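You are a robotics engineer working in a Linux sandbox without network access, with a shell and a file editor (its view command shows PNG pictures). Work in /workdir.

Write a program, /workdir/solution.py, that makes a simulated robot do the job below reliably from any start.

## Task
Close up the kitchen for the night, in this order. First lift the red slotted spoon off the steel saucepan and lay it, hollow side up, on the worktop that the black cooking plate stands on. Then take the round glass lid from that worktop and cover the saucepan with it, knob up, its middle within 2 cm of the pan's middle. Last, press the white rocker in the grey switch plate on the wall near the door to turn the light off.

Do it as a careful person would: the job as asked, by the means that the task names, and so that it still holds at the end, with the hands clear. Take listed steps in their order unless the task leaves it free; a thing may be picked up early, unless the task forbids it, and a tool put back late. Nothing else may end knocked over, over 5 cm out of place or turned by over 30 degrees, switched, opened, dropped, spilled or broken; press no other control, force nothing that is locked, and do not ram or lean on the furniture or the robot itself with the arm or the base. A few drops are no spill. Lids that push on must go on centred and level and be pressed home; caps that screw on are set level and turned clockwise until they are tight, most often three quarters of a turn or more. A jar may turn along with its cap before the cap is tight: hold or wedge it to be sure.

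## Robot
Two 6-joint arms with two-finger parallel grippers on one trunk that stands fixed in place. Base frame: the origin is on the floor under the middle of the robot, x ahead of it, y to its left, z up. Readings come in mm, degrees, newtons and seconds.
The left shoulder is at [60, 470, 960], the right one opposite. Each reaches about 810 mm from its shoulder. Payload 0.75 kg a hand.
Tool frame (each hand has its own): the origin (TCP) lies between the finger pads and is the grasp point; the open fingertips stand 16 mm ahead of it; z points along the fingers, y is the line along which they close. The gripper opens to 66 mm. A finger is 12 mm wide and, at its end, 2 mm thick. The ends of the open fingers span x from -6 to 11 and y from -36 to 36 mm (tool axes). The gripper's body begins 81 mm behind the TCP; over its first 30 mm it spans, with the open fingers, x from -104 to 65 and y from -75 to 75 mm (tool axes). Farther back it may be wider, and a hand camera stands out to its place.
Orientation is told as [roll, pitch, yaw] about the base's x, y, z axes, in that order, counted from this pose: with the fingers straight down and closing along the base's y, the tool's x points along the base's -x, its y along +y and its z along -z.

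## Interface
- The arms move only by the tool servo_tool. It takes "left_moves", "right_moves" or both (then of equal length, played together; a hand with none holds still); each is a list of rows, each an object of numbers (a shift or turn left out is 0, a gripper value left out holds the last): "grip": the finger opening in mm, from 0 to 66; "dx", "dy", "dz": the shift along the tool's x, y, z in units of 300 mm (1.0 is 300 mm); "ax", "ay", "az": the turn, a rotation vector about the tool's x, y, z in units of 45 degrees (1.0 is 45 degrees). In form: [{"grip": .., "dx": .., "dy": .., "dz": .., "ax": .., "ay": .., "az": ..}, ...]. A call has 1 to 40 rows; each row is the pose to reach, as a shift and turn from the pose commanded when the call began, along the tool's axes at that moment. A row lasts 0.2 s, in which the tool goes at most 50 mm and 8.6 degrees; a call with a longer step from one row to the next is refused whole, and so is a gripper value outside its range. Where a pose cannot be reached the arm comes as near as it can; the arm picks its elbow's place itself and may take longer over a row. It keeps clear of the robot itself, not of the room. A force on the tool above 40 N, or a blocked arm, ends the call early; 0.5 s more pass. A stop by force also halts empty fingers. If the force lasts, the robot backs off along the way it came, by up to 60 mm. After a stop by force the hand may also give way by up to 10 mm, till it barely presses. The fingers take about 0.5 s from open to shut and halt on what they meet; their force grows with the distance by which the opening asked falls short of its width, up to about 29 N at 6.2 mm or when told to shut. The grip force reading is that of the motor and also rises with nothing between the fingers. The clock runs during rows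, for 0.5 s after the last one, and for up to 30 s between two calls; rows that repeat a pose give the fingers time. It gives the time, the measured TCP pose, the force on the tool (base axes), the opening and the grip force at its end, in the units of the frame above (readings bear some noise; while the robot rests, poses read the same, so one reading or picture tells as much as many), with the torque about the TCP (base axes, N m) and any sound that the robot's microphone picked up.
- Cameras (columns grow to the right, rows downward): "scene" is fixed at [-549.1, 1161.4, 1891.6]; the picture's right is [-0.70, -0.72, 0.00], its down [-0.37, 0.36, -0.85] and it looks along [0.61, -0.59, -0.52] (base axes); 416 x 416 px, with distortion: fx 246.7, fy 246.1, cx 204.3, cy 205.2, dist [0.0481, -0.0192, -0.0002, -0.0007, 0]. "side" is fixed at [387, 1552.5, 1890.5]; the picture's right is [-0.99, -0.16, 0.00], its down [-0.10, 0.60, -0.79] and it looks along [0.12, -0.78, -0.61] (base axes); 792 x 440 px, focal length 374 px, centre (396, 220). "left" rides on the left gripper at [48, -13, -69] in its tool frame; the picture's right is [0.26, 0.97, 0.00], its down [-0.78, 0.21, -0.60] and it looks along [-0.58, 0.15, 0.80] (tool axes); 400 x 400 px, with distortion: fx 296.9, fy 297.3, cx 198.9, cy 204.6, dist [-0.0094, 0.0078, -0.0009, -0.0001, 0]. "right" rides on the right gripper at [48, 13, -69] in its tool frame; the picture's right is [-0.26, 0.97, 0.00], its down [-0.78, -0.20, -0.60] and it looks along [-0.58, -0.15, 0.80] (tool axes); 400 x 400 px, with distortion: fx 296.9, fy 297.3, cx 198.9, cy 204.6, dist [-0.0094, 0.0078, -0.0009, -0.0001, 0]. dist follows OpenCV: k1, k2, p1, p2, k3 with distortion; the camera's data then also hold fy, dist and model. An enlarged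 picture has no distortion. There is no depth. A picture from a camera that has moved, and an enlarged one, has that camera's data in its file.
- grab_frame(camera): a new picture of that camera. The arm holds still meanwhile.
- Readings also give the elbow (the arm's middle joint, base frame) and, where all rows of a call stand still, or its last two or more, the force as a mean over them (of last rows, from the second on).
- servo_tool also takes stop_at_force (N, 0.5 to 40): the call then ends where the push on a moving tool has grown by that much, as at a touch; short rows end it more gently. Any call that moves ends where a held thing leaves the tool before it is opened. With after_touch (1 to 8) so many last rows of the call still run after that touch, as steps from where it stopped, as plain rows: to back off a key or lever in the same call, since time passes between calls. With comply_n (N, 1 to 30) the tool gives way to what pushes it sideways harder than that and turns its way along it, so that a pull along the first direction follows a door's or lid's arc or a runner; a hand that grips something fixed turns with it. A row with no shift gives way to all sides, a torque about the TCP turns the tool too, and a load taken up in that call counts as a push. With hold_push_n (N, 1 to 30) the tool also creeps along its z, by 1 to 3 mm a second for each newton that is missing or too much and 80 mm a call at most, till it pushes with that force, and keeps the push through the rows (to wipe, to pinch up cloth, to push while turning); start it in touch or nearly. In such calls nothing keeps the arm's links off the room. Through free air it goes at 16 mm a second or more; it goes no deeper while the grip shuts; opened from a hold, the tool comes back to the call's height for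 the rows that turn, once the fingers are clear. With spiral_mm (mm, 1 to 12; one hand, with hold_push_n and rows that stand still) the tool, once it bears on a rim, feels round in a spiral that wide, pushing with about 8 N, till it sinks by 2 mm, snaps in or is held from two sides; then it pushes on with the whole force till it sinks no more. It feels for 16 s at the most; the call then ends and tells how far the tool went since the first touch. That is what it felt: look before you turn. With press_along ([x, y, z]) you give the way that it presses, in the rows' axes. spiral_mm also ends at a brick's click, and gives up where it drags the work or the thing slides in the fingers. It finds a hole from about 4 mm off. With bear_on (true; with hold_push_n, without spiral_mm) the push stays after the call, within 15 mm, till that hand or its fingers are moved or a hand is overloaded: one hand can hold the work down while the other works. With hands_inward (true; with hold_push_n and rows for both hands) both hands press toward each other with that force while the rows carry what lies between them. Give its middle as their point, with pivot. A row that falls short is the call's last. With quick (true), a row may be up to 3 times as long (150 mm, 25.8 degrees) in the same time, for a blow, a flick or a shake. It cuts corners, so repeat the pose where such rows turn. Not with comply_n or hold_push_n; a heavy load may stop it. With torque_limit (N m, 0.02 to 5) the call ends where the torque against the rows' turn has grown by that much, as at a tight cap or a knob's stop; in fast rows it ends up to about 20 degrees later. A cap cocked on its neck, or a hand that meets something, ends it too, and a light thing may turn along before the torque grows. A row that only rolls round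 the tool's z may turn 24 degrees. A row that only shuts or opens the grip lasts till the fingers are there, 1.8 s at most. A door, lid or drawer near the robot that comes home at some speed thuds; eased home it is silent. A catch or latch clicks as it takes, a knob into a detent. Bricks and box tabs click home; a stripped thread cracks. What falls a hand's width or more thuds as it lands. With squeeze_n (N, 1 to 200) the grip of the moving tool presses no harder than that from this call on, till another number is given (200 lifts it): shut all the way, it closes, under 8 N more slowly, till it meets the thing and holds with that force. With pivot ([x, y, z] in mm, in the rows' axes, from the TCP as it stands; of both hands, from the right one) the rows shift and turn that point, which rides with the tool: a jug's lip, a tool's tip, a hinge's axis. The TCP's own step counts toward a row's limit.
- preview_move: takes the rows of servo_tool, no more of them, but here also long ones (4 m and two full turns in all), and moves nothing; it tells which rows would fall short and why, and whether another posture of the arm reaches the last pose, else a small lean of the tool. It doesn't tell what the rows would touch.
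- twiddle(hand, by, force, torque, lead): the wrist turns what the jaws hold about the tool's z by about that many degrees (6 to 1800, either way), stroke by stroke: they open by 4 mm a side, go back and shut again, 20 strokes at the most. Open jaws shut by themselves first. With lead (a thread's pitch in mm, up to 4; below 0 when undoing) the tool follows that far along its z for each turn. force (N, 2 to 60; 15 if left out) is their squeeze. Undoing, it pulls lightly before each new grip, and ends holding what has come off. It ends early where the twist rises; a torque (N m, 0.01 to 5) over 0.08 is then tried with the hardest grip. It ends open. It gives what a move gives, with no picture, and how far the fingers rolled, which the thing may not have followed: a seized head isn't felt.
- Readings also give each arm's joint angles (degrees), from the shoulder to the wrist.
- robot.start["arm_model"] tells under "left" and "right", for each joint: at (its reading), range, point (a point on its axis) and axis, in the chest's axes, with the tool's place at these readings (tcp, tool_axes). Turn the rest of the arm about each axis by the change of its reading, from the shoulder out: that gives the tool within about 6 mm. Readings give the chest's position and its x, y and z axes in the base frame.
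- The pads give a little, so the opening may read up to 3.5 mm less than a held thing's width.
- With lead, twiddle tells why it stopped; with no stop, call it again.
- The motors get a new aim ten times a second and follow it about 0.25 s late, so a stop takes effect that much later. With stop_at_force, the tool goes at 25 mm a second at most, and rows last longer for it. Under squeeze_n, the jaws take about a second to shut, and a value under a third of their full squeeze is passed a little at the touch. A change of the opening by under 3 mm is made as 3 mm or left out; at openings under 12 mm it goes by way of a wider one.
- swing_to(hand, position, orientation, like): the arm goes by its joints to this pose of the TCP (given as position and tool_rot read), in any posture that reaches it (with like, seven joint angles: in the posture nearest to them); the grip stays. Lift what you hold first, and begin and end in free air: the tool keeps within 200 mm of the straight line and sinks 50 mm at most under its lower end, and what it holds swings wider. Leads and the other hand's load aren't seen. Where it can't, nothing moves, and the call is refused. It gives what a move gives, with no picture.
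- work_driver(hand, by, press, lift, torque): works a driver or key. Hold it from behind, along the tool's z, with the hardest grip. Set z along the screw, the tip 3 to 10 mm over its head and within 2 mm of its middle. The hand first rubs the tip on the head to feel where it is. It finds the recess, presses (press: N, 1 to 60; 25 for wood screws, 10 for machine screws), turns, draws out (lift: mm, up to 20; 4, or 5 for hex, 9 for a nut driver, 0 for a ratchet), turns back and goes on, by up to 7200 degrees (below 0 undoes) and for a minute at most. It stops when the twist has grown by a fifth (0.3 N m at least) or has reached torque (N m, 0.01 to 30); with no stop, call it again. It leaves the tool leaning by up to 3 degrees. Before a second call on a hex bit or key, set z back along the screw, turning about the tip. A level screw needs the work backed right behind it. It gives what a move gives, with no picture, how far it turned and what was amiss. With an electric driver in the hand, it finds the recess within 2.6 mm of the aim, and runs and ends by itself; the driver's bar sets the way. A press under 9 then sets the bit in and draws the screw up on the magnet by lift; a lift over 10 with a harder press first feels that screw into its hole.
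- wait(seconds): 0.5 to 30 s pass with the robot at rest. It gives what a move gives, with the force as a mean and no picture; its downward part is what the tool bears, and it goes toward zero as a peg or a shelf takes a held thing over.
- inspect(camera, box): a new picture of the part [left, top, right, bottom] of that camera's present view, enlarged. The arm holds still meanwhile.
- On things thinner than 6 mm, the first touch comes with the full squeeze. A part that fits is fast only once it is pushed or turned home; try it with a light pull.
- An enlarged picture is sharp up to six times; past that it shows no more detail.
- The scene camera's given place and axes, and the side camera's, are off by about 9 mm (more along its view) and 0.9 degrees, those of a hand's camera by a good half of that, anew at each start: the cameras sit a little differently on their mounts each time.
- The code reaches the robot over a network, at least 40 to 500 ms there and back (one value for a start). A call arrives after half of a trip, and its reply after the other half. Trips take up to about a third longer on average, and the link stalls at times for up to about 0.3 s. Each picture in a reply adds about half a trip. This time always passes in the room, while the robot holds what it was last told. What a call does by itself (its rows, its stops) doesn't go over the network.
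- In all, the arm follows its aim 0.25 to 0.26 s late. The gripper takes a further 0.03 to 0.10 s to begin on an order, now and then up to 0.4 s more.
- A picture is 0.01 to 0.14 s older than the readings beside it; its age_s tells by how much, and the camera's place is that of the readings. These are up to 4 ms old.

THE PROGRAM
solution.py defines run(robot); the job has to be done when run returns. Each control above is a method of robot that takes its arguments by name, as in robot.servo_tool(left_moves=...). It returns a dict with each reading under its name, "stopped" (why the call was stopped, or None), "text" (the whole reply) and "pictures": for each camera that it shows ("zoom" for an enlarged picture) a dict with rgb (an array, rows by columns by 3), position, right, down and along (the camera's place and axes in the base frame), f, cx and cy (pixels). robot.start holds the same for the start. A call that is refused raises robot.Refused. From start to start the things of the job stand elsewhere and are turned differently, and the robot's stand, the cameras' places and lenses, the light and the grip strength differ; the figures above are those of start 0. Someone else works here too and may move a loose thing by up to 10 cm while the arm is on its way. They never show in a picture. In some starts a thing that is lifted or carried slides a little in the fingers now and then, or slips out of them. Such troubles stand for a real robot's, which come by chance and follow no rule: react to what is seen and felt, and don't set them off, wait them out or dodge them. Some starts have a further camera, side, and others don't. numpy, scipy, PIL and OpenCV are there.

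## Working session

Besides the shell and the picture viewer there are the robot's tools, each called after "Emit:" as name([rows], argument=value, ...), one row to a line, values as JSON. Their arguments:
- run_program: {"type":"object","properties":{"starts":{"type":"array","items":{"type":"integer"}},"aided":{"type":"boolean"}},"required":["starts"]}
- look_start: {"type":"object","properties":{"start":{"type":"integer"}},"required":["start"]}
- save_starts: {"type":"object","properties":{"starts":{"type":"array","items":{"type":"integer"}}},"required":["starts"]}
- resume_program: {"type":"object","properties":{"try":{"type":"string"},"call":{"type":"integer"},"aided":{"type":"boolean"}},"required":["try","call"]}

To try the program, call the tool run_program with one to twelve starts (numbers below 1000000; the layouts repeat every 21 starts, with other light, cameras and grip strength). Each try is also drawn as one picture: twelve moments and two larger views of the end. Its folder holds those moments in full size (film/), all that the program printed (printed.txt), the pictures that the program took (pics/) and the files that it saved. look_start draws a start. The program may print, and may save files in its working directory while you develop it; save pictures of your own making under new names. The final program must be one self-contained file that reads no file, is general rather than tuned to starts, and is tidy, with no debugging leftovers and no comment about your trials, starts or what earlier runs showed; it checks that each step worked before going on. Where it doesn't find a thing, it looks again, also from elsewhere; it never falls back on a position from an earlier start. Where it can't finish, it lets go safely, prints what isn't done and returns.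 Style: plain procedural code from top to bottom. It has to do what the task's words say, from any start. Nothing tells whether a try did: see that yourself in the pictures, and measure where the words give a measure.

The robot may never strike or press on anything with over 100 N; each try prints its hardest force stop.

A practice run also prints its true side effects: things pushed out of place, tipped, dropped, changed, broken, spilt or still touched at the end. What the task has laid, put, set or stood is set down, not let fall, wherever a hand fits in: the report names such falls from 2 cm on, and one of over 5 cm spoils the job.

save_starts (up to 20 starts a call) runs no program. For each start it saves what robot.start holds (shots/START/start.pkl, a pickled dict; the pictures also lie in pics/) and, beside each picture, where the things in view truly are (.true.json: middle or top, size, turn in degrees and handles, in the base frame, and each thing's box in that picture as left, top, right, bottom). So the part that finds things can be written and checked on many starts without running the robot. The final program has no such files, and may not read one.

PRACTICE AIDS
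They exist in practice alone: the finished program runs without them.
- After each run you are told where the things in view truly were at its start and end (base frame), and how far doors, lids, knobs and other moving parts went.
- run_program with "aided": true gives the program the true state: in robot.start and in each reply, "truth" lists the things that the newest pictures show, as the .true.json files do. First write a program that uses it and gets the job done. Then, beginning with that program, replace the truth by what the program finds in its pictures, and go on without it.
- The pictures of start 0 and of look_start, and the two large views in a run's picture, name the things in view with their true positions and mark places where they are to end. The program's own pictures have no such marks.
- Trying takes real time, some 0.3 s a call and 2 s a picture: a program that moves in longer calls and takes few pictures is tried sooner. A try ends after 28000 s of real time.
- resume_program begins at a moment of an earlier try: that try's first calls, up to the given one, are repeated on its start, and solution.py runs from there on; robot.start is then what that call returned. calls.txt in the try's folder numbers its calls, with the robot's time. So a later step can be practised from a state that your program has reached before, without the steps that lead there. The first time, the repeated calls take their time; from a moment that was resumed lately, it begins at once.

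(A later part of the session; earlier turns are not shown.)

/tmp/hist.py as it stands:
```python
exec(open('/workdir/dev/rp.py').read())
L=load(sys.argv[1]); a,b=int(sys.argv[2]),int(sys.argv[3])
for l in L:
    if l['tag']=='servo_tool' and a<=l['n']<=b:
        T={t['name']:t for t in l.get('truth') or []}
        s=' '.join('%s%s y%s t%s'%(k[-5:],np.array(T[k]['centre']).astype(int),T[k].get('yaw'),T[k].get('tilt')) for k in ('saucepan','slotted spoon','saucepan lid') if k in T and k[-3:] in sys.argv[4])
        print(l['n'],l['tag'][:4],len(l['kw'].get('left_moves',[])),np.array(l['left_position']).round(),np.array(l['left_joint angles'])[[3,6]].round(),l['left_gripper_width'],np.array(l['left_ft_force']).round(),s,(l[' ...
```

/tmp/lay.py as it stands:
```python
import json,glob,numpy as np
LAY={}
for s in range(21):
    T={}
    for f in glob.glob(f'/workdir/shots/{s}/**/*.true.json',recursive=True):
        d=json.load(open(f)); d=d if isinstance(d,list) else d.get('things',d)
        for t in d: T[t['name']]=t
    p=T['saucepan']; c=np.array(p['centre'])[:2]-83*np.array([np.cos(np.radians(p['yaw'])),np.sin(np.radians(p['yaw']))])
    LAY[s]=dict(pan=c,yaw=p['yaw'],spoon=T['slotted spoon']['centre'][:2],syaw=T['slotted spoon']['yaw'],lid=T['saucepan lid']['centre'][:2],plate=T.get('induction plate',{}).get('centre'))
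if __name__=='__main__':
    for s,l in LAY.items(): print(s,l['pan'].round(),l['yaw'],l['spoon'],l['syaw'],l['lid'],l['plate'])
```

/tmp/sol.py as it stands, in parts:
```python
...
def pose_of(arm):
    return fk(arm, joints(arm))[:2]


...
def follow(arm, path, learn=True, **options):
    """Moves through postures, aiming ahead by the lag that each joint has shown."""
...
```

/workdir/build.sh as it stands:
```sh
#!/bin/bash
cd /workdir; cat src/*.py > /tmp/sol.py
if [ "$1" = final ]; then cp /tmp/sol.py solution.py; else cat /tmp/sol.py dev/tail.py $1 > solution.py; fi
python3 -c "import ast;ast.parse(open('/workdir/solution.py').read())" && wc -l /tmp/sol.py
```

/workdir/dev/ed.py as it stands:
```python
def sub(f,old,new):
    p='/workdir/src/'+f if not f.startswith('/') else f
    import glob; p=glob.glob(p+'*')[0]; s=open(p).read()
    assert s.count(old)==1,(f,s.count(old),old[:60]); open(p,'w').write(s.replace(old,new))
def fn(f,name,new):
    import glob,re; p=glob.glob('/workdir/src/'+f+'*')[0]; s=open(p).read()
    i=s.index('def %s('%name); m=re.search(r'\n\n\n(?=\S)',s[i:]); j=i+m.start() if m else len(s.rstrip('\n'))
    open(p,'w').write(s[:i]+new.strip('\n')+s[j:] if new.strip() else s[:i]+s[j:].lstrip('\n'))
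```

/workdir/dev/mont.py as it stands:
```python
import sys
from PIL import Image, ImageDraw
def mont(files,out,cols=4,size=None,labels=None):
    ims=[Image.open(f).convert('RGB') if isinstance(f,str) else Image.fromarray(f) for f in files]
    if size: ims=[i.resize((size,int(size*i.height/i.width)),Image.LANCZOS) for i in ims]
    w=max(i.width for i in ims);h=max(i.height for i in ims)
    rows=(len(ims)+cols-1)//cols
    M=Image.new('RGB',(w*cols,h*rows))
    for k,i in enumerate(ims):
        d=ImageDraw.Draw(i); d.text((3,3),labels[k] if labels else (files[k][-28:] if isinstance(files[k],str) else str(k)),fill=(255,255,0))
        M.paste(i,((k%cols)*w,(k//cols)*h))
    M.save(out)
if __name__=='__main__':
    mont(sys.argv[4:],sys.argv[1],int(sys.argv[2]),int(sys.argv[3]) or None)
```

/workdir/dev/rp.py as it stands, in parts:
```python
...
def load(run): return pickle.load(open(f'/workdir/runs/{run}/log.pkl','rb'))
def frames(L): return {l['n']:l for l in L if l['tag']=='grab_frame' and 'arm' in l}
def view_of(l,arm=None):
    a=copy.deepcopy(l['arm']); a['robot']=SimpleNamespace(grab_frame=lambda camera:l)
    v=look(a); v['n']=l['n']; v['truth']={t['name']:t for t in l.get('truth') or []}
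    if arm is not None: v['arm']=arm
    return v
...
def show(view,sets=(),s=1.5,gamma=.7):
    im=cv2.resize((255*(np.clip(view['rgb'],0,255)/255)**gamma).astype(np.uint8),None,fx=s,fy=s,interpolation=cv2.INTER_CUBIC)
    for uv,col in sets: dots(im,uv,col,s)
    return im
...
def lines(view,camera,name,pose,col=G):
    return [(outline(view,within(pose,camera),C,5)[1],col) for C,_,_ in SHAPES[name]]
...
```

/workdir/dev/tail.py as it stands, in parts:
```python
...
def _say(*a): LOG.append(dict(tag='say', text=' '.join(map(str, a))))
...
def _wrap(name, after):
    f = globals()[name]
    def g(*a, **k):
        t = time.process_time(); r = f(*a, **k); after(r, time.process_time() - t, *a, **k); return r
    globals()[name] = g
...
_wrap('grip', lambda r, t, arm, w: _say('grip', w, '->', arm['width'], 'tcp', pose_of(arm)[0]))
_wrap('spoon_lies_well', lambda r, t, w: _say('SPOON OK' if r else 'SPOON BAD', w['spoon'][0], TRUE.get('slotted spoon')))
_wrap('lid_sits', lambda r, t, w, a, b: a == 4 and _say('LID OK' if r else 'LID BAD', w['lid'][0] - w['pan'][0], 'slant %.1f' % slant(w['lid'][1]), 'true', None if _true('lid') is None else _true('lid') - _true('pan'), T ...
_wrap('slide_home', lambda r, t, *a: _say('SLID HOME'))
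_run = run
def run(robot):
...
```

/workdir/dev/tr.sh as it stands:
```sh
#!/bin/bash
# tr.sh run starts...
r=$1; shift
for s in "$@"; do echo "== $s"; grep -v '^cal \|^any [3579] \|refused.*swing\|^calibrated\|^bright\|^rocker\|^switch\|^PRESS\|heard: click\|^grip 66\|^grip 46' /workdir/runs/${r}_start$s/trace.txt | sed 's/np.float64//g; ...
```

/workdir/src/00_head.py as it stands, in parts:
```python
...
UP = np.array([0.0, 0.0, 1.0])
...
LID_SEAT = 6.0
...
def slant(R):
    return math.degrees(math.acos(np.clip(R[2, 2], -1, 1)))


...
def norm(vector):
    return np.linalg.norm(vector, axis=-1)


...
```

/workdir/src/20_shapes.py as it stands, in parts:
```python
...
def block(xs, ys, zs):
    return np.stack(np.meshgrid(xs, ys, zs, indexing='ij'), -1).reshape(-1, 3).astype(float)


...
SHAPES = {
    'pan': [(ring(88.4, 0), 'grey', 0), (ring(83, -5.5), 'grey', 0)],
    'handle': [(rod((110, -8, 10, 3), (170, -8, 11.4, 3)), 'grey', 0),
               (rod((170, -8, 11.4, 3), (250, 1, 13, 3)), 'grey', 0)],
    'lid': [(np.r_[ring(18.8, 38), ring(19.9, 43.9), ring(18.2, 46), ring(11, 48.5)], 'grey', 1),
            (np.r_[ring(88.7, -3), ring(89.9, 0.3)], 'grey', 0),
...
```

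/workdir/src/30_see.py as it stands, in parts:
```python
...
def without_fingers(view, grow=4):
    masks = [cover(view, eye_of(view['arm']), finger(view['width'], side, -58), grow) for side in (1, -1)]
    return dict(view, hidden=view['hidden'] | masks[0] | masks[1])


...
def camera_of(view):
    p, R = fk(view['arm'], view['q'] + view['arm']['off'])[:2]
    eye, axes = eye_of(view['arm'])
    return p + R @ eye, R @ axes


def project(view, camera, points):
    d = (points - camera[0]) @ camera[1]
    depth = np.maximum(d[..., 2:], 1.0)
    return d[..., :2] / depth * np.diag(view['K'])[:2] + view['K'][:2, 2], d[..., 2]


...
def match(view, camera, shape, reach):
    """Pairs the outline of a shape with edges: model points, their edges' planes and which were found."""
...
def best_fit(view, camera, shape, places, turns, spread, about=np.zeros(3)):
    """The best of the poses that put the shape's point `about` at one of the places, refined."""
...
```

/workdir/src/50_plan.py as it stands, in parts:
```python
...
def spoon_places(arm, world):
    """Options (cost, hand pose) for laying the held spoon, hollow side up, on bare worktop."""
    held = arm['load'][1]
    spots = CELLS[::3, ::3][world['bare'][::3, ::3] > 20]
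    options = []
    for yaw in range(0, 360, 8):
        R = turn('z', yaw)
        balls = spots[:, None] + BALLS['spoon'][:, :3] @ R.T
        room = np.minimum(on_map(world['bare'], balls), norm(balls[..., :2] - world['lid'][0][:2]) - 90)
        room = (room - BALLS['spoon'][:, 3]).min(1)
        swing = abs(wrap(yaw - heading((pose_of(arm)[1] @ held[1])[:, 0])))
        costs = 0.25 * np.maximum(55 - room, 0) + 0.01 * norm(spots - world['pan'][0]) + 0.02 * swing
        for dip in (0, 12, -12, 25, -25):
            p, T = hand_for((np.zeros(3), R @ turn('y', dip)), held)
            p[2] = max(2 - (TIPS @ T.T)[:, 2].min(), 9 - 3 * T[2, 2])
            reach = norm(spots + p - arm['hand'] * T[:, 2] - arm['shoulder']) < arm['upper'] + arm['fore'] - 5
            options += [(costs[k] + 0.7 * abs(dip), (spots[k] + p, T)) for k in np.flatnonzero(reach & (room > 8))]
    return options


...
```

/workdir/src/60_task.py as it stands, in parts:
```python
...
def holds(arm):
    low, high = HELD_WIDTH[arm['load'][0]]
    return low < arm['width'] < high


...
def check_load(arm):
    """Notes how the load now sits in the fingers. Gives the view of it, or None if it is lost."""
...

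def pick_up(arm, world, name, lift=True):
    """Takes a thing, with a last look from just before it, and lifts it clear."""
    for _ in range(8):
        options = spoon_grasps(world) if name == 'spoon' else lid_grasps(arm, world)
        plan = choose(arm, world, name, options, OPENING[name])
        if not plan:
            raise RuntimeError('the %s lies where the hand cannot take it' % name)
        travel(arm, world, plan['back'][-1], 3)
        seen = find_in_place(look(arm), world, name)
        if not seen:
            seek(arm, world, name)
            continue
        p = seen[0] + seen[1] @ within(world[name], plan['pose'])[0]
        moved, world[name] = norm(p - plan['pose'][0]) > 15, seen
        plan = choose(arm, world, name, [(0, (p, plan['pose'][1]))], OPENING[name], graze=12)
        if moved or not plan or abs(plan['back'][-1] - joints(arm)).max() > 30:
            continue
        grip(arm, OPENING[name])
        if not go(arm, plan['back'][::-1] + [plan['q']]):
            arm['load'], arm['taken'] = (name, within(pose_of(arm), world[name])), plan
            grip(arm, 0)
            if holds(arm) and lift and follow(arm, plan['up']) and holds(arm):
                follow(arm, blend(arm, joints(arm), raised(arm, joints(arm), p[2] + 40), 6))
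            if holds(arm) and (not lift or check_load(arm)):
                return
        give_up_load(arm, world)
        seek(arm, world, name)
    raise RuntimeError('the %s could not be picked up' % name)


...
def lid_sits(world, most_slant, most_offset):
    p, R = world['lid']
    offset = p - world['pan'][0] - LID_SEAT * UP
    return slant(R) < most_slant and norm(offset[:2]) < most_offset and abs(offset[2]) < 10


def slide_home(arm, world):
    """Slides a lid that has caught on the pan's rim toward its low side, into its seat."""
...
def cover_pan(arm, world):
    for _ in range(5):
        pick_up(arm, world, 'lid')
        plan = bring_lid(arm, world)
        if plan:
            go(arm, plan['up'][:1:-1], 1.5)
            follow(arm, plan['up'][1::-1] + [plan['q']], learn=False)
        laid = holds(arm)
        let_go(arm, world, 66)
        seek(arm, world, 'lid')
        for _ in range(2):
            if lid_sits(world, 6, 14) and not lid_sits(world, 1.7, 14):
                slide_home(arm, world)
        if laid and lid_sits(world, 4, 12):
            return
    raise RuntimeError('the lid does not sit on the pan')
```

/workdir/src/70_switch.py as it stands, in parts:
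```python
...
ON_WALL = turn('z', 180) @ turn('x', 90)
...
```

```bash
cd /workdir && W=170 dev/tr.sh 029 227 | sed -n '14,70p'; python3 /tmp/hist.py 029_start227 52 90 pan; grep 'rocker\|switch\|PRESS\|!!\|bright' runs/029_start231/trace.txt | cut -c1-200
```

```text
any 43 spoon sc0.96 n118 [8 9 9] p[600.9 637.5 921.7] sl19.3 OK true None 1.6s
SPOON OK [601.5 637. 919. ] None
choose lid 28 [-43. 25. 0. 88. 0. 17. -0.] [507. 883.2 962.9] 0.0s
near 48 lid 12 sc0.72 n155 [9 6 6] p[506.7 883. 918.2] sl0.3 d [-1.3 -1.1 -0.4] true None
choose lid 1 [-43. 24. 0. 89. -0. 17. 0.] [505.8 881.9 962.5] 0.0s
grip 0 -> 39.1 tcp [506. 883.1 960.8]
held 54 lid sc0.58 n177 [9 7 6 5] p[32.5 -0. 31. ] sl130.9 w 39.1 change [-0.4 0.5 2.5] [ 0.8 -0.9 -0. ] slant now 0.5 true tilt None
choose lid 76 [ 5. 33. 0. 44. 12. 55. -16.] [ 705.4 375.3 1116.9] 0.0s
held 57 lid sc0.70 n176 [8 7 2 8] p[32.7 -0.2 30.6] sl131.1 w 39.1 change [ 0.2 -0.2 -0.4] [ 0.2 -0.1 -0. ] slant now 0.7 true tilt None
near 57 pan 12 sc0.81 n133 [9 9] p[ 707.5 375.5 1065.9] sl0.2 d [-0.1 0.2 1.4] true None
choose lid 76 [ 7. 32. 0. 44. 6. 55. -9.] [ 705.9 375.5 1118.1] 0.0s
 !! call 58 stopped in row 4 (left hand): the force on the tool passed its limit at 40 N 
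 !! call 59 stopped in row 1 (left hand): the force on the tool passed its limit at 40 N 
held 62 lid sc0.67 n178 [8 7 3 8] p[32.6 -0.2 31. ] sl131.3 w 39.1 change [-0.1 0.1 0.3] [ 0.1 -0.1 -0. ] slant now 0.5 true tilt None
near 62 pan 12 sc0.75 n129 [9 9] p[ 708.4 376.2 1065.5] sl0.4 d [ 0.8 0.7 -0.3] true None
choose lid 76 [ 8. 32. 0. 44. -0. 55. -1.] [ 706.5 376.1 1118. ] 0.0s
held 64 lid sc0.68 n177 [8 7 2 8] p[32.6 -0.2 31. ] sl131.2 w 39.1 change [-0. 0. -0.] [-0. 0.1 0. ] slant now 0.1 true tilt None
near 64 pan 12 sc0.78 n134 [9 9] p[ 705. 375.5 1066.3] sl0.7 d [-3.4 -0.7 0.8] true None
choose lid 76 [ 5. 32. 0. 44. 12. 56. -16.] [ 703.1 375.7 1118.7] 0.0s
held 68 lid sc0.67 n172 [8 7 2 8] p[32.6 -0.2 30.9] sl131.2 w 39.1 change [ 0. -0. -0.1] [ 0. -0. 0.] slant now 0.7 true tilt None
near 68 pan 12 sc0.79 n123 [9 9] p[ 703.8 376. 1066.6] sl1.0 d [-1.2 0.5 0.3] true None
choose lid 76 [ 8. 31. 0. 47. -0. 54. -1.] [ 702. 375.9 1118.9] 0.0s
held 70 lid sc0.69 n179 [8 7 2 8] p[32.5 -0.1 31.1] sl131.3 w 39.1 change [-0.1 0.1 0.2] [ 0. -0.1 -0. ] slant now 0.3 true tilt None
near 70 pan 12 sc0.80 n109 [9 9] p[ 703.1 375.4 1067.4] sl1.1 d [-0.6 -0.6 0.8] true None
choose lid 76 [ 8. 31. 0. 47. -0. 54. -1.] [ 701.2 375.3 1119.9] 0.0s
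any 79 lid sc0.86 n181 [7 8 7] p[ 702.1 374.3 1070.8] sl2.9 OK true None 0.4s
choose lid 28 [ 8. 27. 0. 58. -0. 40. 0.] [ 703. 374.1 1114.1] 0.0s
near 81 lid 12 sc0.66 n155 [8 7 7] p[ 699.3 375.7 1072. ] sl2.2 d [-3.1 1.6 2. ] true None
choose lid 1 [ 8. 26. 0. 59. 0. 40. -0.] [ 699.3 375.6 1116.1] 0.0s
grip 0 -> 38.8 tcp [ 698.8 375.6 1111.7]
any 92 lid sc0.83 n185 [7 8 7] p[ 705.7 373.8 1070.3] sl2.9 OK true None 0.4s
SLID HOME
choose lid 28 [ 8. 25. 0. 64. 0. 31. -0.] [ 706.3 373.9 1113.9] 0.0s
near 95 lid 12 sc0.60 n119 [7 5 5] p[ 702. 374.5 1070.1] sl3.0 d [-3.9 0.8 0.1] true None
choose lid 1 [ 8. 24. 0. 65. 0. 31. -0.] [ 702.5 375.1 1114. ] 0.0s
grip 0 -> 38.8 tcp [ 703.1 375.1 1109.7]
any 106 lid sc0.80 n191 [7 8 7] p[ 711.2 373.7 1070.8] sl2.9 OK true None 0.4s
SLID HOME
LID OK [ 8.5 -1.9 2.6] slant 2.9 true None None
grip 0 -> 0.0 tcp [ 125. -661.3 1282.5]
52 serv 4 [508. 878. 962.] [89.  1.] 39.1 [-8. -6.  1.]  
53 serv 6 [506. 878. 988.] [86.  2.] 39.1 [ -2.   0. -13.]  
55 serv 40 [ 649.  636. 1168.] [46. -6.] 39.1 [-13.  -4.  -8.]  
56 serv 39 [ 693.  370. 1154.] [ 34. -12.] 39.1 [-32.   4. -19.]  
58 serv 4 [ 692.  374. 1156.] [34. -6.] 39.1 [-27.   2. -17.]  stopped in row 4 (
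59 serv 1 [ 690.  378. 1165.] [36. -5.] 39.1 [ 8. -1.  6.]  stopped in row 1 (
60 serv 1 [ 690.  374. 1165.] [36. -6.] 39.1 [-16.   2. -10.]  
61 serv 1 [ 692.  376. 1162.] [36. -5.] 39.1 [-12.   2.  -7.]  
63 serv 4 [ 694.  375. 1158.] [35.  1.] 39.1 [-17.   4. -10.]  
65 serv 9 [ 687.  374. 1165.] [ 36. -12.] 39.1 [17. -3. -0.]  
66 serv 1 [ 687.  375. 1166.] [ 36. -12.] 39.1 [ 7. -1.  2.]  
67 serv 1 [ 687.  375. 1166.] [ 36. -12.] 39.1 [-13.   2.  -7.]  
69 serv 9 [ 699.  371. 1158.] [29.  1.] 39.1 [-29.   5. -17.]  
71 serv 4 [ 700.  372. 1132.] [42.  2.] 39.1 [37. -5. 11.]  
72 serv 1 [ 698.  370. 1131.] [42.  2.] 39.1 [ 3. -1. -9.]  
73 serv 1 [ 698.  370. 1134.] [42.  1.] 39.1 [35. -5. 11.]  
74 serv 3 [ 698.  372. 1121.] [47.  1.] 39.1 [35. -6. 10.]  
75 serv 4 [ 696.  372. 1132.] [47.  2.] 66.1 [24. -4.  8.]  
76 serv 8 [ 656.  379. 1173.] [54.  2.] 66.1 [25. -4. 11.]  
77 serv 4 [ 655.  380. 1172.] [55.  2.] 66.1 [24. -3. 10.]  
78 serv 23 [ 584.  429. 1268.] [  50. -168.] 66.1 [ -2.  -1. -11.]  
80 serv 24 [ 653.  379. 1145.] [69.  2.] 66.1 [ 4. -1.  8.]  
82 serv 4 [ 653.  379. 1144.] [69.  2.] 66.1 [-0.  1.  4.]  
83 serv 9 [ 696.  370. 1121.] [59.  2.] 66.1 [-22.   5.  -7.]  
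84 serv 1 [ 697.  369. 1117.] [59.  2.] 66.1 [ 5. -2.  8.]  
85 serv 1 [ 697.  371. 1114.] [60.  2.] 66.1 [ 5. -2.  6.]  
86 serv 4 [ 696.  371. 1112.] [60.  2.] 38.8 [-11.   1.   0.]  
87 serv 3 [ 700.  371. 1113.] [58.  2.] 38.8 [-29.   2.  -9.]  
88 serv 4 [ 700.  371. 1112.] [57.  2.] 65.7 [-5.  0. -4.]  
89 serv 8 [ 659.  378. 1138.] [67.  2.] 65.7 [22. -4.  7.]  
90 serv 4 [ 658.  378. 1138.] [67.  2.] 65.7 [20. -4.  5.]  
brightness 129.0
  !! refused 62 swing_to it found no way there; nothing moved [  0. -71.   0.  97.   0.  99.   0.]
rocker 67 sc0.74 n59 [9] p[  47.2 -615.3 1248.2] sl94.3 true None
switch 72 sc0.62 n103 [8 7] p[  38.8 -605.1 1248.3] sl93.7 [-48. -70.   0.  96. -20.  89.   9.]
  !! call 74 None ["right hand out of reach, approached as far as the arm can: row 7 (row 7: the arm would meet the robot's body; short by 7.0 mm and 0.0 degrees)"]
PRESS False [-12.1  44.5  14.3] [ 1.1  1.4 10.3]
brightness 129.1
switch 79 sc0.64 n89 [5 8] p[  41.2 -623.4 1246.7] sl91.4 [-48. -72.   0.  95. -20.  92.   9.]
  !! call 97 None ['heard: click']
PRESS True [-1.  -7.3  0.4] [-2.9  5.5  3.6]
brightness 1.2
```

```bash
cd /workdir && grep -l 'SLID HOME' runs/*/trace.txt | while read f; do echo $f; grep -B14 -A2 'SLID HOME' $f | grep 'any.*lid\|LID\|SLID' | cut -c1-130; done | tail -60; cat > /tmp/t4.py <<'EOF'
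exec(open('/workdir/dev/rp.py').read())
L=load('029_start231'); F=frames(L); ims=[]
for n,rocker in ((72,np.array([47.2,-615.3,1248.2])),(79,np.array([38.8,-605.1,1248.3]))):
    v=without_fingers(view_of(F[n])); across=np.arange(-36,37,2.0)
    places = rocker + block(across, np.arange(-21, 22, 3), across)
    fit = best_fit(v, camera_of(v), SHAPES['switch'], places, [ON_WALL], [10, 10, 10, 3, 4, 4])
    ims.append(show(v,lines(v,camera_of(v),'switch',fit['pose'])))
    for y in np.arange(-640,-595,5):
        places = rocker*[1,0,1] + block(across, [y], across)
        f = best_fit(v, camera_of(v), SHAPES['switch'], places, [ON_WALL], [10, 10, 10, 3, 4, 4])
        print(n,y,'%.2f'%f['score'],f['count'],f['shares'],f['pose'][0])
cv2.imwrite('/tmp/a.png',np.hstack(ims)[...,::-1])
EOF
python3 /tmp/t4.py
```

```text
runs/021_start7/trace.txt
any 65 lid sc0.79 n143 [6 6 6] p[ 524.6  548.1 1065.7] sl1.3 OK true [ 530.  550. 1071.] 0.5s
any 80 lid sc0.81 n148 [6 6 7] p[ 525.1  548.5 1065. ] sl1.0 OK true [ 530.  551. 1070.] 0.5s
SLID HOME
LID OK [-0.5  0.2 -0.6] slant 1.0 true [-1.3  0.5  6. ] 0
runs/023_start17/trace.txt
any 63 lid sc0.88 n198 [7 9 8] p[ 714.3  372.4 1071.2] sl2.4 OK true [ 711.  374. 1074.] 0.5s
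any 77 lid sc0.89 n202 [7 9 8] p[ 714.7  372.4 1070.9] sl2.4 OK true [ 711.  374. 1074.] 0.5s
SLID HOME
any 91 lid sc0.88 n206 [8 9 8] p[ 714.6  373.  1071.2] sl2.5 OK true [ 711.  375. 1074.] 0.5s
SLID HOME
LID OK [5.5 0.9 5.9] slant 2.5 true [ 5.1  1.1 10. ] 3
runs/024_start100/trace.txt
any 62 lid sc0.77 n161 [7 7 8] p[ 663.5  412.4 1067.9] sl1.4 OK true [ 667.  405. 1070.] 0.5s
any 76 lid sc0.74 n150 [7 6 8] p[ 665.9  412.  1068. ] sl1.1 OK true [ 669.  404. 1070.] 0.5s
SLID HOME
any 90 lid sc0.74 n157 [6 7 8] p[ 672.9  410.3 1067.8] sl1.3 OK true [ 675.  404. 1070.] 0.5s
SLID HOME
LID OK [10.6 -2.3  0.7] slant 1.3 true [ 1.1 -0.5  6. ] 0
runs/029_start227/trace.txt
any 79 lid sc0.86 n181 [7 8 7] p[ 702.1  374.3 1070.8] sl2.9 OK true None 0.4s
any 92 lid sc0.83 n185 [7 8 7] p[ 705.7  373.8 1070.3] sl2.9 OK true None 0.4s
SLID HOME
any 106 lid sc0.80 n191 [7 8 7] p[ 711.2  373.7 1070.8] sl2.9 OK true None 0.4s
SLID HOME
LID OK [ 8.5 -1.9  2.6] slant 2.9 true None None
72 -640 0.57 80 [0.7 0.7] [  40.8 -640.7 1239.2]
72 -635 0.57 81 [0.7 0.7] [  40.8 -640.6 1239.2]
72 -630 0.69 89 [0.7 0.8] [  40.6 -621.2 1243.2]
72 -625 0.69 93 [0.7 0.8] [  40.6 -621.1 1243.3]
72 -620 0.59 92 [0.6 0.8] [  40.3 -623.8 1246.4]
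72 -615 0.63 83 [0.7 0.7] [  40.7 -620.3 1243.2]
72 -610 0.57 94 [0.7 0.7] [  39.1 -610.7 1247.6]
72 -605 0.62 104 [0.9 0.8] [  38.8 -605.2 1248.2]
72 -600 0.62 106 [0.8 0.8] [  38.6 -604.4 1248.3]
79 -640 0.55 78 [0.7 0.7] [  42.2 -641.2 1239.7]
79 -635 0.55 78 [0.7 0.7] [  42.2 -641.  1239.7]
79 -630 0.55 77 [0.7 0.7] [  42.2 -640.9 1239.7]
79 -625 0.67 99 [0.7 0.9] [  41.  -623.7 1243. ]
79 -620 0.60 78 [0.3 0.9] [  41.4 -622.7 1246.7]
79 -615 0.59 86 [0.5 0.8] [  41.7 -621.5 1246.9]
79 -610 0.63 96 [0.7 0.8] [  38.2 -608.2 1247.9]
79 -605 0.60 101 [0.9 0.8] [  37.9 -602.4 1248.5]
79 -600 0.60 106 [0.9 0.8] [  37.9 -602.6 1248.5]
```

View /tmp/a.png

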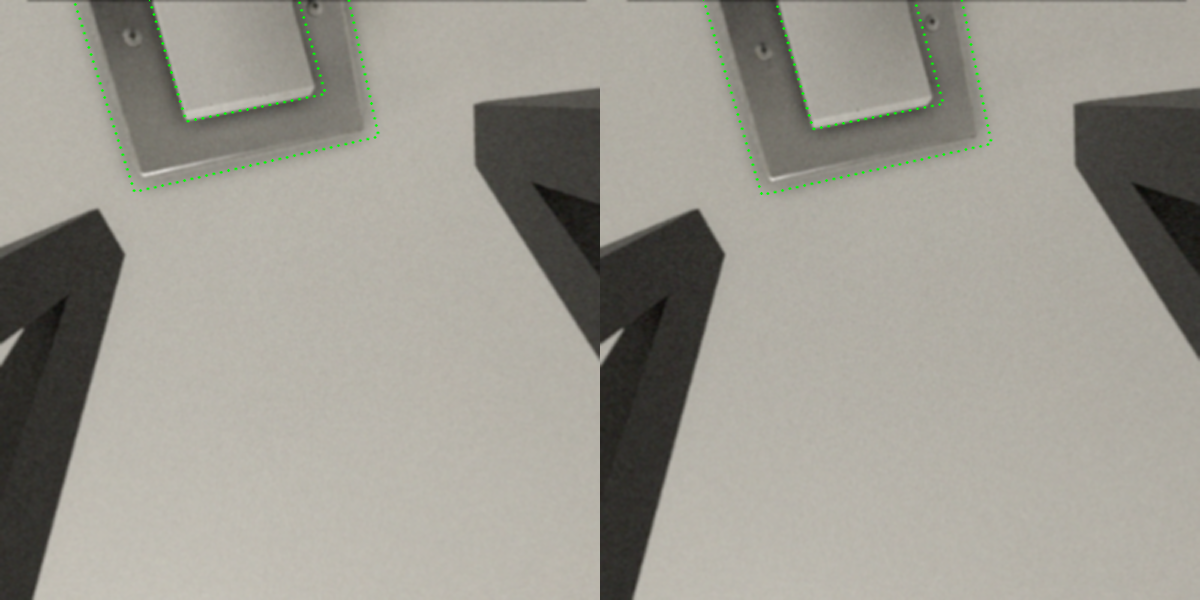

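```bash
cd /workdir && cat > /tmp/t5.py <<'EOF'
exec(open('/workdir/dev/rp.py').read())
import re,os
for d in sorted(sum((glob.glob('/workdir/runs/%s_start*'%r) for r in ('023','024','028','029','030')),[])):
    L=load(os.path.basename(d)); F=frames(L); S=[l['text'] for l in L if l['tag']=='say']
    rk=[re.match(r'rocker \d+ .* p\[(.*?)\]',t) for t in S]; rk=[m for m in rk if m]
    if not rk: continue
    rocker=np.array(rk[0][1].split(),float)
    m=[m for m in (re.match(r'switch (\d+) sc([\d.]+) n(\d+) .* p\[(.*?)\] sl',t) for t in S) if m][0]
    pr=[t for t in S if t.startswith('PRESS')][0]
    p=np.array(m[4].split(),float); v=without_fingers(view_of(F[int(m[1])])); cam=camera_of(v)
    uv=project(v,cam,p+SHAPES['switch'][1][0]@ON_WALL.T)[0]; R=pose_of(v['arm'])[1]
    across=np.arange(-36,37,2.0)
    fits=[best_fit(v,cam,SHAPES['switch'],rocker+block(across,[y],across),[ON_WALL],[10,10,10,3,4,4]) for y in range(-21,22,6)]
    f=max(fits,key=lambda f:f['score'])
    print(d[-12:],'v %4.0f..%3.0f u %3.0f..%3.0f'%(uv[:,1].min(),uv[:,1].max(),uv[:,0].min(),uv[:,0].max()),'z',(R[:,2]*10).round(),'sc',m[2],'d',p-rocker,'| deep %.2f'%f['score'],f['pose'][0]-p,re.sub(' +',' ',pr[6:34]))
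EOF
python3 /tmp/t5.py
```

```text
/023_start15 v  -51..148 u  73..264 z [ 2. -9. -5.] sc 0.74 d [-2.8 -0.3 -1.2] | deep 0.76 [-0.   0.1  0.9] True [0.4 6.8 1.5] [ -0.5 
/023_start16 v  -80..137 u  38..249 z [ 3. -9. -3.] sc 0.69 d [ 3.  -6.2 -2.7] | deep 0.71 [-0.7  6.1  0.2] True [1. 8.7 0.2] [ 2.9 6.
/023_start17 v -245..116 u   6..282 z [ -2. -10.   0.] sc 0.66 d [-15.9  -0.9 -15.4] | deep 0.76 [-2.4 -5.3  1.3] True [-0.2 -2.5 0.6] [-1.3 
/023_start18 v  -49..162 u  63..267 z [ 2. -9. -5.] sc 0.76 d [ 0.2  0.9 -1.7] | deep 0.76 [-0.  0.  0.] True [0.1 4.7 0.3] [-4.7 3.
/023_start19 v  -58..154 u  49..262 z [ 2. -9. -5.] sc 0.75 d [-7.   5.2 -2.3] | deep 0.75 [-0.  0. -0.] True [0.6 4. 1.7] [ 0.2 
/023_start20 v  -57..149 u  67..266 z [ 2. -9. -5.] sc 0.66 d [-1.7 -3.5 -1.5] | deep 0.75 [-0.2  0.1  1. ] True [-0. 5.9 0.3] [1.7 3
s/023_start8 v  -41..167 u  11..232 z [ 5. -8. -4.] sc 0.63 d [-1.1 -2.2  8.3] | deep 0.64 [ 2.6 -9.5 -2.3] True [ 0.2 -7.9 -0. ] [-0.7 
024_start100 v  -93..137 u  27..251 z [ 3. -9. -3.] sc 0.71 d [ 2.2 -2.8 -2.2] | deep 0.69 [ 0.5 -4.5 -0.3] True [0.2 3.9 0.3] [ 3.8 4.
024_start101 v -202..110 u  -8..244 z [ -2. -10.   0.] sc 0.71 d [-14.1  -5.1  -6.7] | deep 0.71 [-0.  0. -0.] True [-0.1 -0.8 -0.4] [-4.7 
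024_start102 v  -37..156 u  63..256 z [ 2. -9. -5.] sc 0.72 d [ 0.   0.6 -1.4] | deep 0.72 [-0.2 -0.   1.7] True [1.5 5.1 0.5] [ 2.5 3.
024_start103 v  -79..145 u  43..267 z [ 2. -9. -5.] sc 0.78 d [-7.3  5.7 -2.5] | deep 0.77 [ 0. -0.  0.] True [0.6 6.4 0.1] [ 6. 2.
024_start104 v  -39..150 u  94..276 z [ 2. -9. -5.] sc 0.66 d [ 0.  -2.6  0.8] | deep 0.76 [-0.2 -0.3 -1.6] True [0.3 7.4 0.5] [ -1.3 
024_start105 v  -52..148 u  32..239 z [ 4. -8. -4.] sc 0.67 d [ 1.4 -2.8 -1.2] | deep 0.67 [-0. -0.  0.] True [ 0.5 8.3 -0.7] [-3.8 
024_start106 v  -83..140 u  88..289 z [ 1. -9. -4.] sc 0.76 d [ 3.8 -5.6 -2.9] | deep 0.76 [-0.   0.1  0. ] True [ 0.3 8.5 -0.9] [-5.2 
024_start107 v -101..144 u  71..291 z [ 1. -9. -4.] sc 0.77 d [ 3.3 -6.2  1.2] | deep 0.77 [ 0. -0.  0.] True [0.7 3.5 0.1] [-2.4 5.
024_start108 v   -9..174 u  57..241 z [ 3. -9. -4.] sc 0.74 d [ -3.8 -14.2  10.5] | deep 0.74 [-0.  0.  0.] True [ 1.6 6.5 -0. ] [1.3 4
024_start109 v  -49..148 u  69..256 z [ 2. -9. -4.] sc 0.77 d [-0.7 -8.4 -2. ] | deep 0.77 [-0.  0. -0.] True [-1.3 6.7 0.5] [-3.3 
024_start110 v -196..105 u 160..383 z [-6. -8.  0.] sc 0.72 d [ 7.9 -7.  11.6] | deep 0.68 [ 3.9  7.  -2.8] True [-0.2 5.2 0.9] [2.5 6
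024_start113 v  -25..174 u  19..230 z [ 5. -8. -4.] sc 0.61 d [-0.3 -3.   9.4] | deep 0.62 [ 0.  -0.3  0.1] True [ 0.2 -6.1 -0.9] [-1.9 
028_start221 v -264.. 69 u 103..302 z [-6. -8.  0.] sc 0.68 d [-24.   -3.2  -8.1] | deep 0.70 [ 0.1  0.7 -0.2] True [-0.6 6.1 -0.5] [ 1.8 
029_start222 v -218.. 90 u  45..246 z [-6. -8.  0.] sc 0.55 d [-34.7  -2.2 -18.1] | deep 0.55 [ 0.  0. -0.] True [-0.8 6.3 -0.2] [-0.7 
029_start223 v  -33..156 u 103..285 z [ 2. -9. -5.] sc 0.73 d [ 3.7 -2.3 -0.3] | deep 0.75 [-0.1  0.   0.2] True [-0.3 7.4 1. ] [ -2. 
029_start224 v -262..101 u 105..335 z [-6. -8.  0.] sc 0.63 d [  1.4  -0.4 -23.3] | deep 0.63 [ 0. -0.  0.] True [ 1.8 3.9 -0.6] [-1.5 
029_start225 v  -75..143 u  60..270 z [ 2. -9. -5.] sc 0.63 d [-2.3  0.2 -0.5] | deep 0.77 [-0.  -0.2  0.6] True [0.6 3.7 0.7] [-2.3 5.
029_start226 v  -76..139 u  29..241 z [ 3. -9. -3.] sc 0.71 d [ 0.9 -5.6 -1.2] | deep 0.71 [-0.   0.1  0. ] True [-0.7 7.3 -0.9] [ 0.7 
029_start227 v -225..101 u  -5..250 z [ -2. -10.   0.] sc 0.69 d [-15.1   0.6 -16. ] | deep 0.68 [-0.1 -0.  -0. ] True [ 4.4 -2.7 1.2] [-3.5 
029_start228 v  -61..148 u  50..260 z [ 2. -9. -5.] sc 0.77 d [-1.2  2.4 -0.7] | deep 0.77 [ 0.1 -3.3 -0.4] True [-0.1 2.8 -0.9] [ -0.6
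029_start229 v  -49..156 u  57..257 z [ 2. -9. -4.] sc 0.77 d [-7.2  3.4 -3.5] | deep 0.77 [0.  0.1 0. ] True [ 0.7 6.6 -0.3] [-1.9 
029_start230 v  -54..142 u  74..263 z [ 2. -9. -5.] sc 0.67 d [-2.1 -2.7 -2. ] | deep 0.71 [0.  0.3 2.9] True [ 0.1 7.2 -0.4] [ -0.8
029_start231 v  -97..127 u  25..251 z [ 3. -9. -4.] sc 0.62 d [-8.4 10.2  0.1] | deep 0.69 [  1.8 -16.1  -5.1] False [-12.1 44.5 14.3] [ 
029_start232 v  -53..159 u  70..270 z [ 2. -9. -4.] sc 0.79 d [ 4.4 -3.2 -0.7] | deep 0.79 [ 0. -0. -0.] True [-1.5 8.1 0.4] [ -3.9
029_start233 v  -59..154 u  84..280 z [ 1. -9. -4.] sc 0.78 d [ 3.8 -3.8  2.1] | deep 0.78 [-0.   0.1 -0. ] True [ 0.6 5.4 -0.3] [-2.9 
030_start224 v -260..102 u 103..331 z [-6. -8.  0.] sc 0.63 d [  1.2   0.3 -22.6] | deep 0.64 [-0.2 -0.2  0.1] True [-0. 3.6 0.7] [ 1.4 
030_start227 v -224.. 95 u  -2..247 z [ -2. -10.   0.] sc 0.70 d [-18.5  -5.4 -16.1] | deep 0.70 [-0.1 -0.1 -0. ] True [0. 4.3 0. ] [-2.5 7.
030_start230 v  -45..148 u  73..260 z [ 2. -9. -5.] sc 0.75 d [-2.5 -2.8 -0.1] | deep 0.76 [-0.1 -0.6 -0.9] True [0.1 6.6 0. ] [-3.9 5.
```

```bash
cd /workdir && cat > /tmp/e5.py <<'EOF'
exec(open('/workdir/dev/ed.py').read())
sub('70',"""            places = rocker + block(across, np.arange(-21, 22, 3), across)
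            fit = best_fit(view, camera_of(view), SHAPES['switch'], places, [ON_WALL], [10, 10, 10, 3, 4, 4])
""","""            fits = [best_fit(view, camera_of(view), SHAPES['switch'], rocker + block(across, [depth], across),
                             [ON_WALL], [10, 10, 10, 3, 4, 4]) for depth in range(-21, 22, 6)]
            fit = max(fits, key=lambda fit: fit['score'])
""")
fn('60','slide_home','')
fn('60','lid_sits','''def lid_sits(world):
    p, R = world['lid']
    offset = p - world['pan'][0] - LID_SEAT * UP
    return slant(R) < 4.5 and norm(offset[:2]) < 12 and abs(offset[2]) < 10
''')
sub('60',"""        for _ in range(2):
            if lid_sits(world, 6, 14) and not lid_sits(world, 1.7, 14):
                slide_home(arm, world)
        if laid and lid_sits(world, 4, 12):""","""        if laid and lid_sits(world):""")
sub('60',"def pick_up(arm, world, name, lift=True):","def pick_up(arm, world, name):")
sub('60',"if holds(arm) and lift and follow(arm, plan['up']) and holds(arm):","if holds(arm) and follow(arm, plan['up']) and holds(arm):")
sub('60',"            if holds(arm) and (not lift or check_load(arm)):","            if check_load(arm):")
sub('50','''    """Options (cost, hand pose) for laying the held spoon, hollow side up, on bare worktop."""''',
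'''    """Options (cost, hand pose) for laying the held spoon, hollow side up, on bare worktop.

    The fingertips keep its handle above the top, so its bowl is dipped to touch down.
    """''')
sub('50',"for dip in (0, 12, -12, 25, -25):","for dip in (7, 16, -5, 27, -20):")
sub('50',"costs[k] + 0.7 * abs(dip), (spots[k] + p, T)) for k in np.flatnonzero(reach & (room > 8))]","costs[k] + 0.7 * abs(dip - 7), (spots[k] + p, T))\n                        for k in np.flatnonzero(reach & (room > 8))]")
sub('/workdir/dev/tail.py',"lambda r, t, w, a, b: a == 4 and _say(","lambda r, t, w: _say(")
sub('/workdir/dev/tail.py',"_wrap('slide_home', lambda r, t, *a: _say('SLID HOME'))\n","")
EOF
python3 /tmp/e5.py && ./build.sh && cat /tmp/feas.py && python3 /tmp/feas.py | tail -25
```

```text
1341 /tmp/sol.py
exec(open('/workdir/dev/rp.py').read()); sys.path.insert(0,'/tmp')
from lay import LAY
L=load('021_start8'); W=world_of(L); arm=W['arm']; arm['off']=np.zeros(7); arm['q']=np.array([-6,20,0,60,0,60,150.])
def world_for(pan,yaw,lid,plate):
    w=dict(pan=(np.r_[pan,1064.],turn('z',yaw)),lid=(np.r_[lid,919.],np.eye(3)))
    w['spoon']=(np.r_[pan,1075.]-23*unit(yaw+220),turn('z',yaw+220))
    w['plate']=depth_in(~((abs(CELLS[...,0]-plate[0])<175)&(abs(CELLS[...,1]-plate[1])<145)))
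    return w
def report(w):
    t=time.time(); p=choose(arm,w,'spoon',spoon_grasps(w),OPENING['spoon']); s='none'
    if p:
        h=within(w['spoon'],p['pose']); room=clearance(arm,w,posts_of(arm,w,'spoon'),[p['q']]+p['up']+p['back'],OPENING['spoon']).min()
        s='q%s at%s tilt%.0f side%.0f room%.0f q3min%.0f cost%.1f'%(p['q'][[1,3,4,5,6]].round().astype(int),h[0][[0,2]].round(),180-slant(p['pose'][1]),np.degrees(np.arcsin(p['pose'][1][2,1])),room,min(q[3] for q in p['up']+p['back']),p['cost'])
    return s+' %.1fs'%(time.time()-t)
def report_lid(w):
    w=dict(w,spoon=(np.array([500,700,918.]),np.eye(3)) if w['lid'][0][1]>830 else (np.array([500,1000,918.]),np.eye(3)))
    p=choose(arm,w,'lid',lid_grasps(arm,w),66)
    if not p: return 'none'
    a=dict(arm,load=('lid',within(p['pose'],w['lid'])))
    r=choose(a,w,'lid',lid_places(a,w,1.5),66)
    return 'tilt%.0f q3 %.0f'%(180-slant(p['pose'][1]),p['q'][3])+(' place q3 %.0f up %.0f'%(r['q'][3],r['up'][-1][3]) if r else ' NO PLACE')
if __name__=='__main__':
    for s,l in LAY.items():
        w=world_for(l['pan'],l['yaw'],l['lid'],l['plate'])
        print(s,report(w),'|',report_lid(w))
0 q[ 22  60 -21  84  58] at[-101.    0.] tilt25 side0 room15 q3min49 cost5.1 0.3s | tilt50 q3 51 place q3 70 up 60
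1 q[ 34  40 -10  82  91] at[-87.   0.] tilt26 side-24 room14 q3min29 cost9.8 0.5s | tilt45 q3 61 place q3 61 up 49
2 q[ 15  69 -11  86  47] at[-87.   0.] tilt15 side0 room14 q3min58 cost3.4 0.2s | tilt40 q3 86 place q3 71 up 61
3 q[ 31  44 -18  95  58] at[-87.   0.] tilt20 side0 room14 q3min34 cost5.6 0.4s | tilt45 q3 68 place q3 62 up 51
4 q[  21   62  -11   74 -154] at[-71.   0.] tilt25 side0 room4 q3min51 cost12.7 0.4s | tilt40 q3 55 place q3 96 up 88
5 q[ 19  64 -15  79  74] at[-87.   0.] tilt23 side-12 room13 q3min54 cost5.5 0.4s | tilt40 q3 109 place q3 67 up 56
6 q[  2  86   6  84 -35] at[-87.   0.] tilt10 side0 room15 q3min75 cost3.3 0.2s | tilt40 q3 61 place q3 87 up 79
7 q[ 32  43   6  85 145] at[-85.   0.] tilt21 side-6 room13 q3min32 cost7.8 0.4s | tilt25 q3 82 place q3 74 up 63
8 q[ 40  38  -1  58 -44] at[-47.   3.] tilt45 side30 room-2 q3min28 cost30.9 0.4s | tilt50 q3 62 place q3 64 up 54
9 q[ 8 78 -2 85 11] at[-87.   0.] tilt10 side0 room15 q3min67 cost3.3 0.2s | tilt35 q3 94 place q3 68 up 57
10 q[ 0 90 -3 71  8] at[-87.   0.] tilt20 side0 room14 q3min81 cost3.2 0.2s | tilt35 q3 84 place q3 70 up 59
11 q[ 21  61 -16  85  69] at[-87.   0.] tilt21 side-6 room13 q3min49 cost5.0 0.3s | tilt40 q3 125 place q3 67 up 57
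12 q[ 23  59 -10  74  93] at[-87.   0.] tilt26 side-24 room14 q3min48 cost8.0 0.5s | tilt40 q3 90 place q3 66 up 56
13 q[ 21  60 -18  87  74] at[-87.   0.] tilt21 side-6 room13 q3min49 cost5.1 0.4s | tilt40 q3 86 place q3 71 up 61
14 q[ 20  64 -12  73  97] at[-87.   0.] tilt26 side-24 room14 q3min53 cost7.5 0.5s | tilt40 q3 78 place q3 72 up 63
15 q[ 22  60 -18  84  85] at[-87.   0.] tilt23 side-12 room13 q3min49 cost6.1 0.5s | tilt40 q3 89 place q3 72 up 62
16 q[17 67 -8 78 23] at[-87.   0.] tilt20 side0 room14 q3min56 cost3.3 0.2s | tilt40 q3 90 place q3 50 up 34
17 q[22 64 -5 59 68] at[-101.   -0.] tilt36 side-30 room18 q3min54 cost8.3 0.4s | tilt50 q3 88 place q3 49 up 33
18 q[ 12  73  10  94 -80] at[-87.   0.] tilt10 side0 room15 q3min59 cost3.4 0.2s | tilt20 q3 79 place q3 72 up 61
19 q[ 26  54 -15  79 104] at[-87.   0.] tilt26 side-24 room14 q3min40 cost8.8 0.6s | tilt40 q3 95 place q3 71 up 61
20 q[ 34  39  16  94 131] at[-85.   0.] tilt20 side0 room15 q3min26 cost7.7 0.5s | tilt25 q3 83 place q3 73 up 62
```

Emit:
run_program(starts=[224], aided=true)

```text
start 224: the program ran to its end; ended at 193 s after 100 calls; force stops 0; side effects: none; picture: runs/031_start224/film.png
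truly, at the start (base frame, mm): slotted spoon middle [603.0, 422.0, 1078.0], turned 75.0 degrees; right sink unit worktop top [588.0, 578.0, 910.0], turned -90.0 degrees; saucepan lid middle [531.0, 857.0, 939.0], turned -13.0 degrees; saucepan middle [541.0, 397.0, 1024.0], turned -145.0 degrees; light switch rocker middle [0.0, -735.0, 1243.0], turned to 7.0 degrees (shut -7.0, open 7.0); induction plate heat dial middle [397.0, 320.0, 947.0], turned to 210.0 degrees (shut 210.0, open 0.0); induction plate middle [573.0, 400.0, 942.0], turned -90.0 degrees; top sink unit drawer middle [525.0, 521.0, 787.0], slid to 0.0 (shut 0.0, open 475.0)
truly, at the end (base frame, mm): slotted spoon middle [484.0, 632.0, 922.0], turned 8.0 degrees; right sink unit worktop top [588.0, 578.0, 910.0], turned -90.0 degrees; saucepan lid middle [609.0, 444.0, 1090.0], turned -56.0 degrees; saucepan middle [541.0, 397.0, 1024.0], turned -145.0 degrees; light switch rocker middle [0.0, -735.0, 1243.0], turned to -7.0 degrees (shut -7.0, open 7.0); induction plate middle [573.0, 400.0, 942.0], turned -90.0 degrees; induction plate heat dial middle [397.0, 320.0, 947.0], turned to 210.0 degrees (shut 210.0, open 0.0); induction plate plug middle [879.0, 600.0, 1080.0], turned -90.0 degrees
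truly, parts that move: light switch rocker turns from -7 (shut) to 7 (open) degrees: 7 at the start, -7 to 7 on the way, -7 at the end; induction plate heat dial turns from 210 (shut) to 0 (open) degrees: 210 at the start, 210 to 210 on the way, 210 at the end; top sink unit drawer slides from 0 (shut) to 475 (open) mm: 0 at the start, 0 to 0 on the way, 0 at the end; second sink unit drawer slides from 0 (shut) to 475 (open) mm: 0 at the start, 0 to 0 on the way, 0 at the end; tap lever turns from 0 (shut) to 40 (open) degrees: 0 at the start, 0 to 0 on the way, 0 at the end
Done: the spoon lies on the worktop, the lid is on the pan and the light is off.
```

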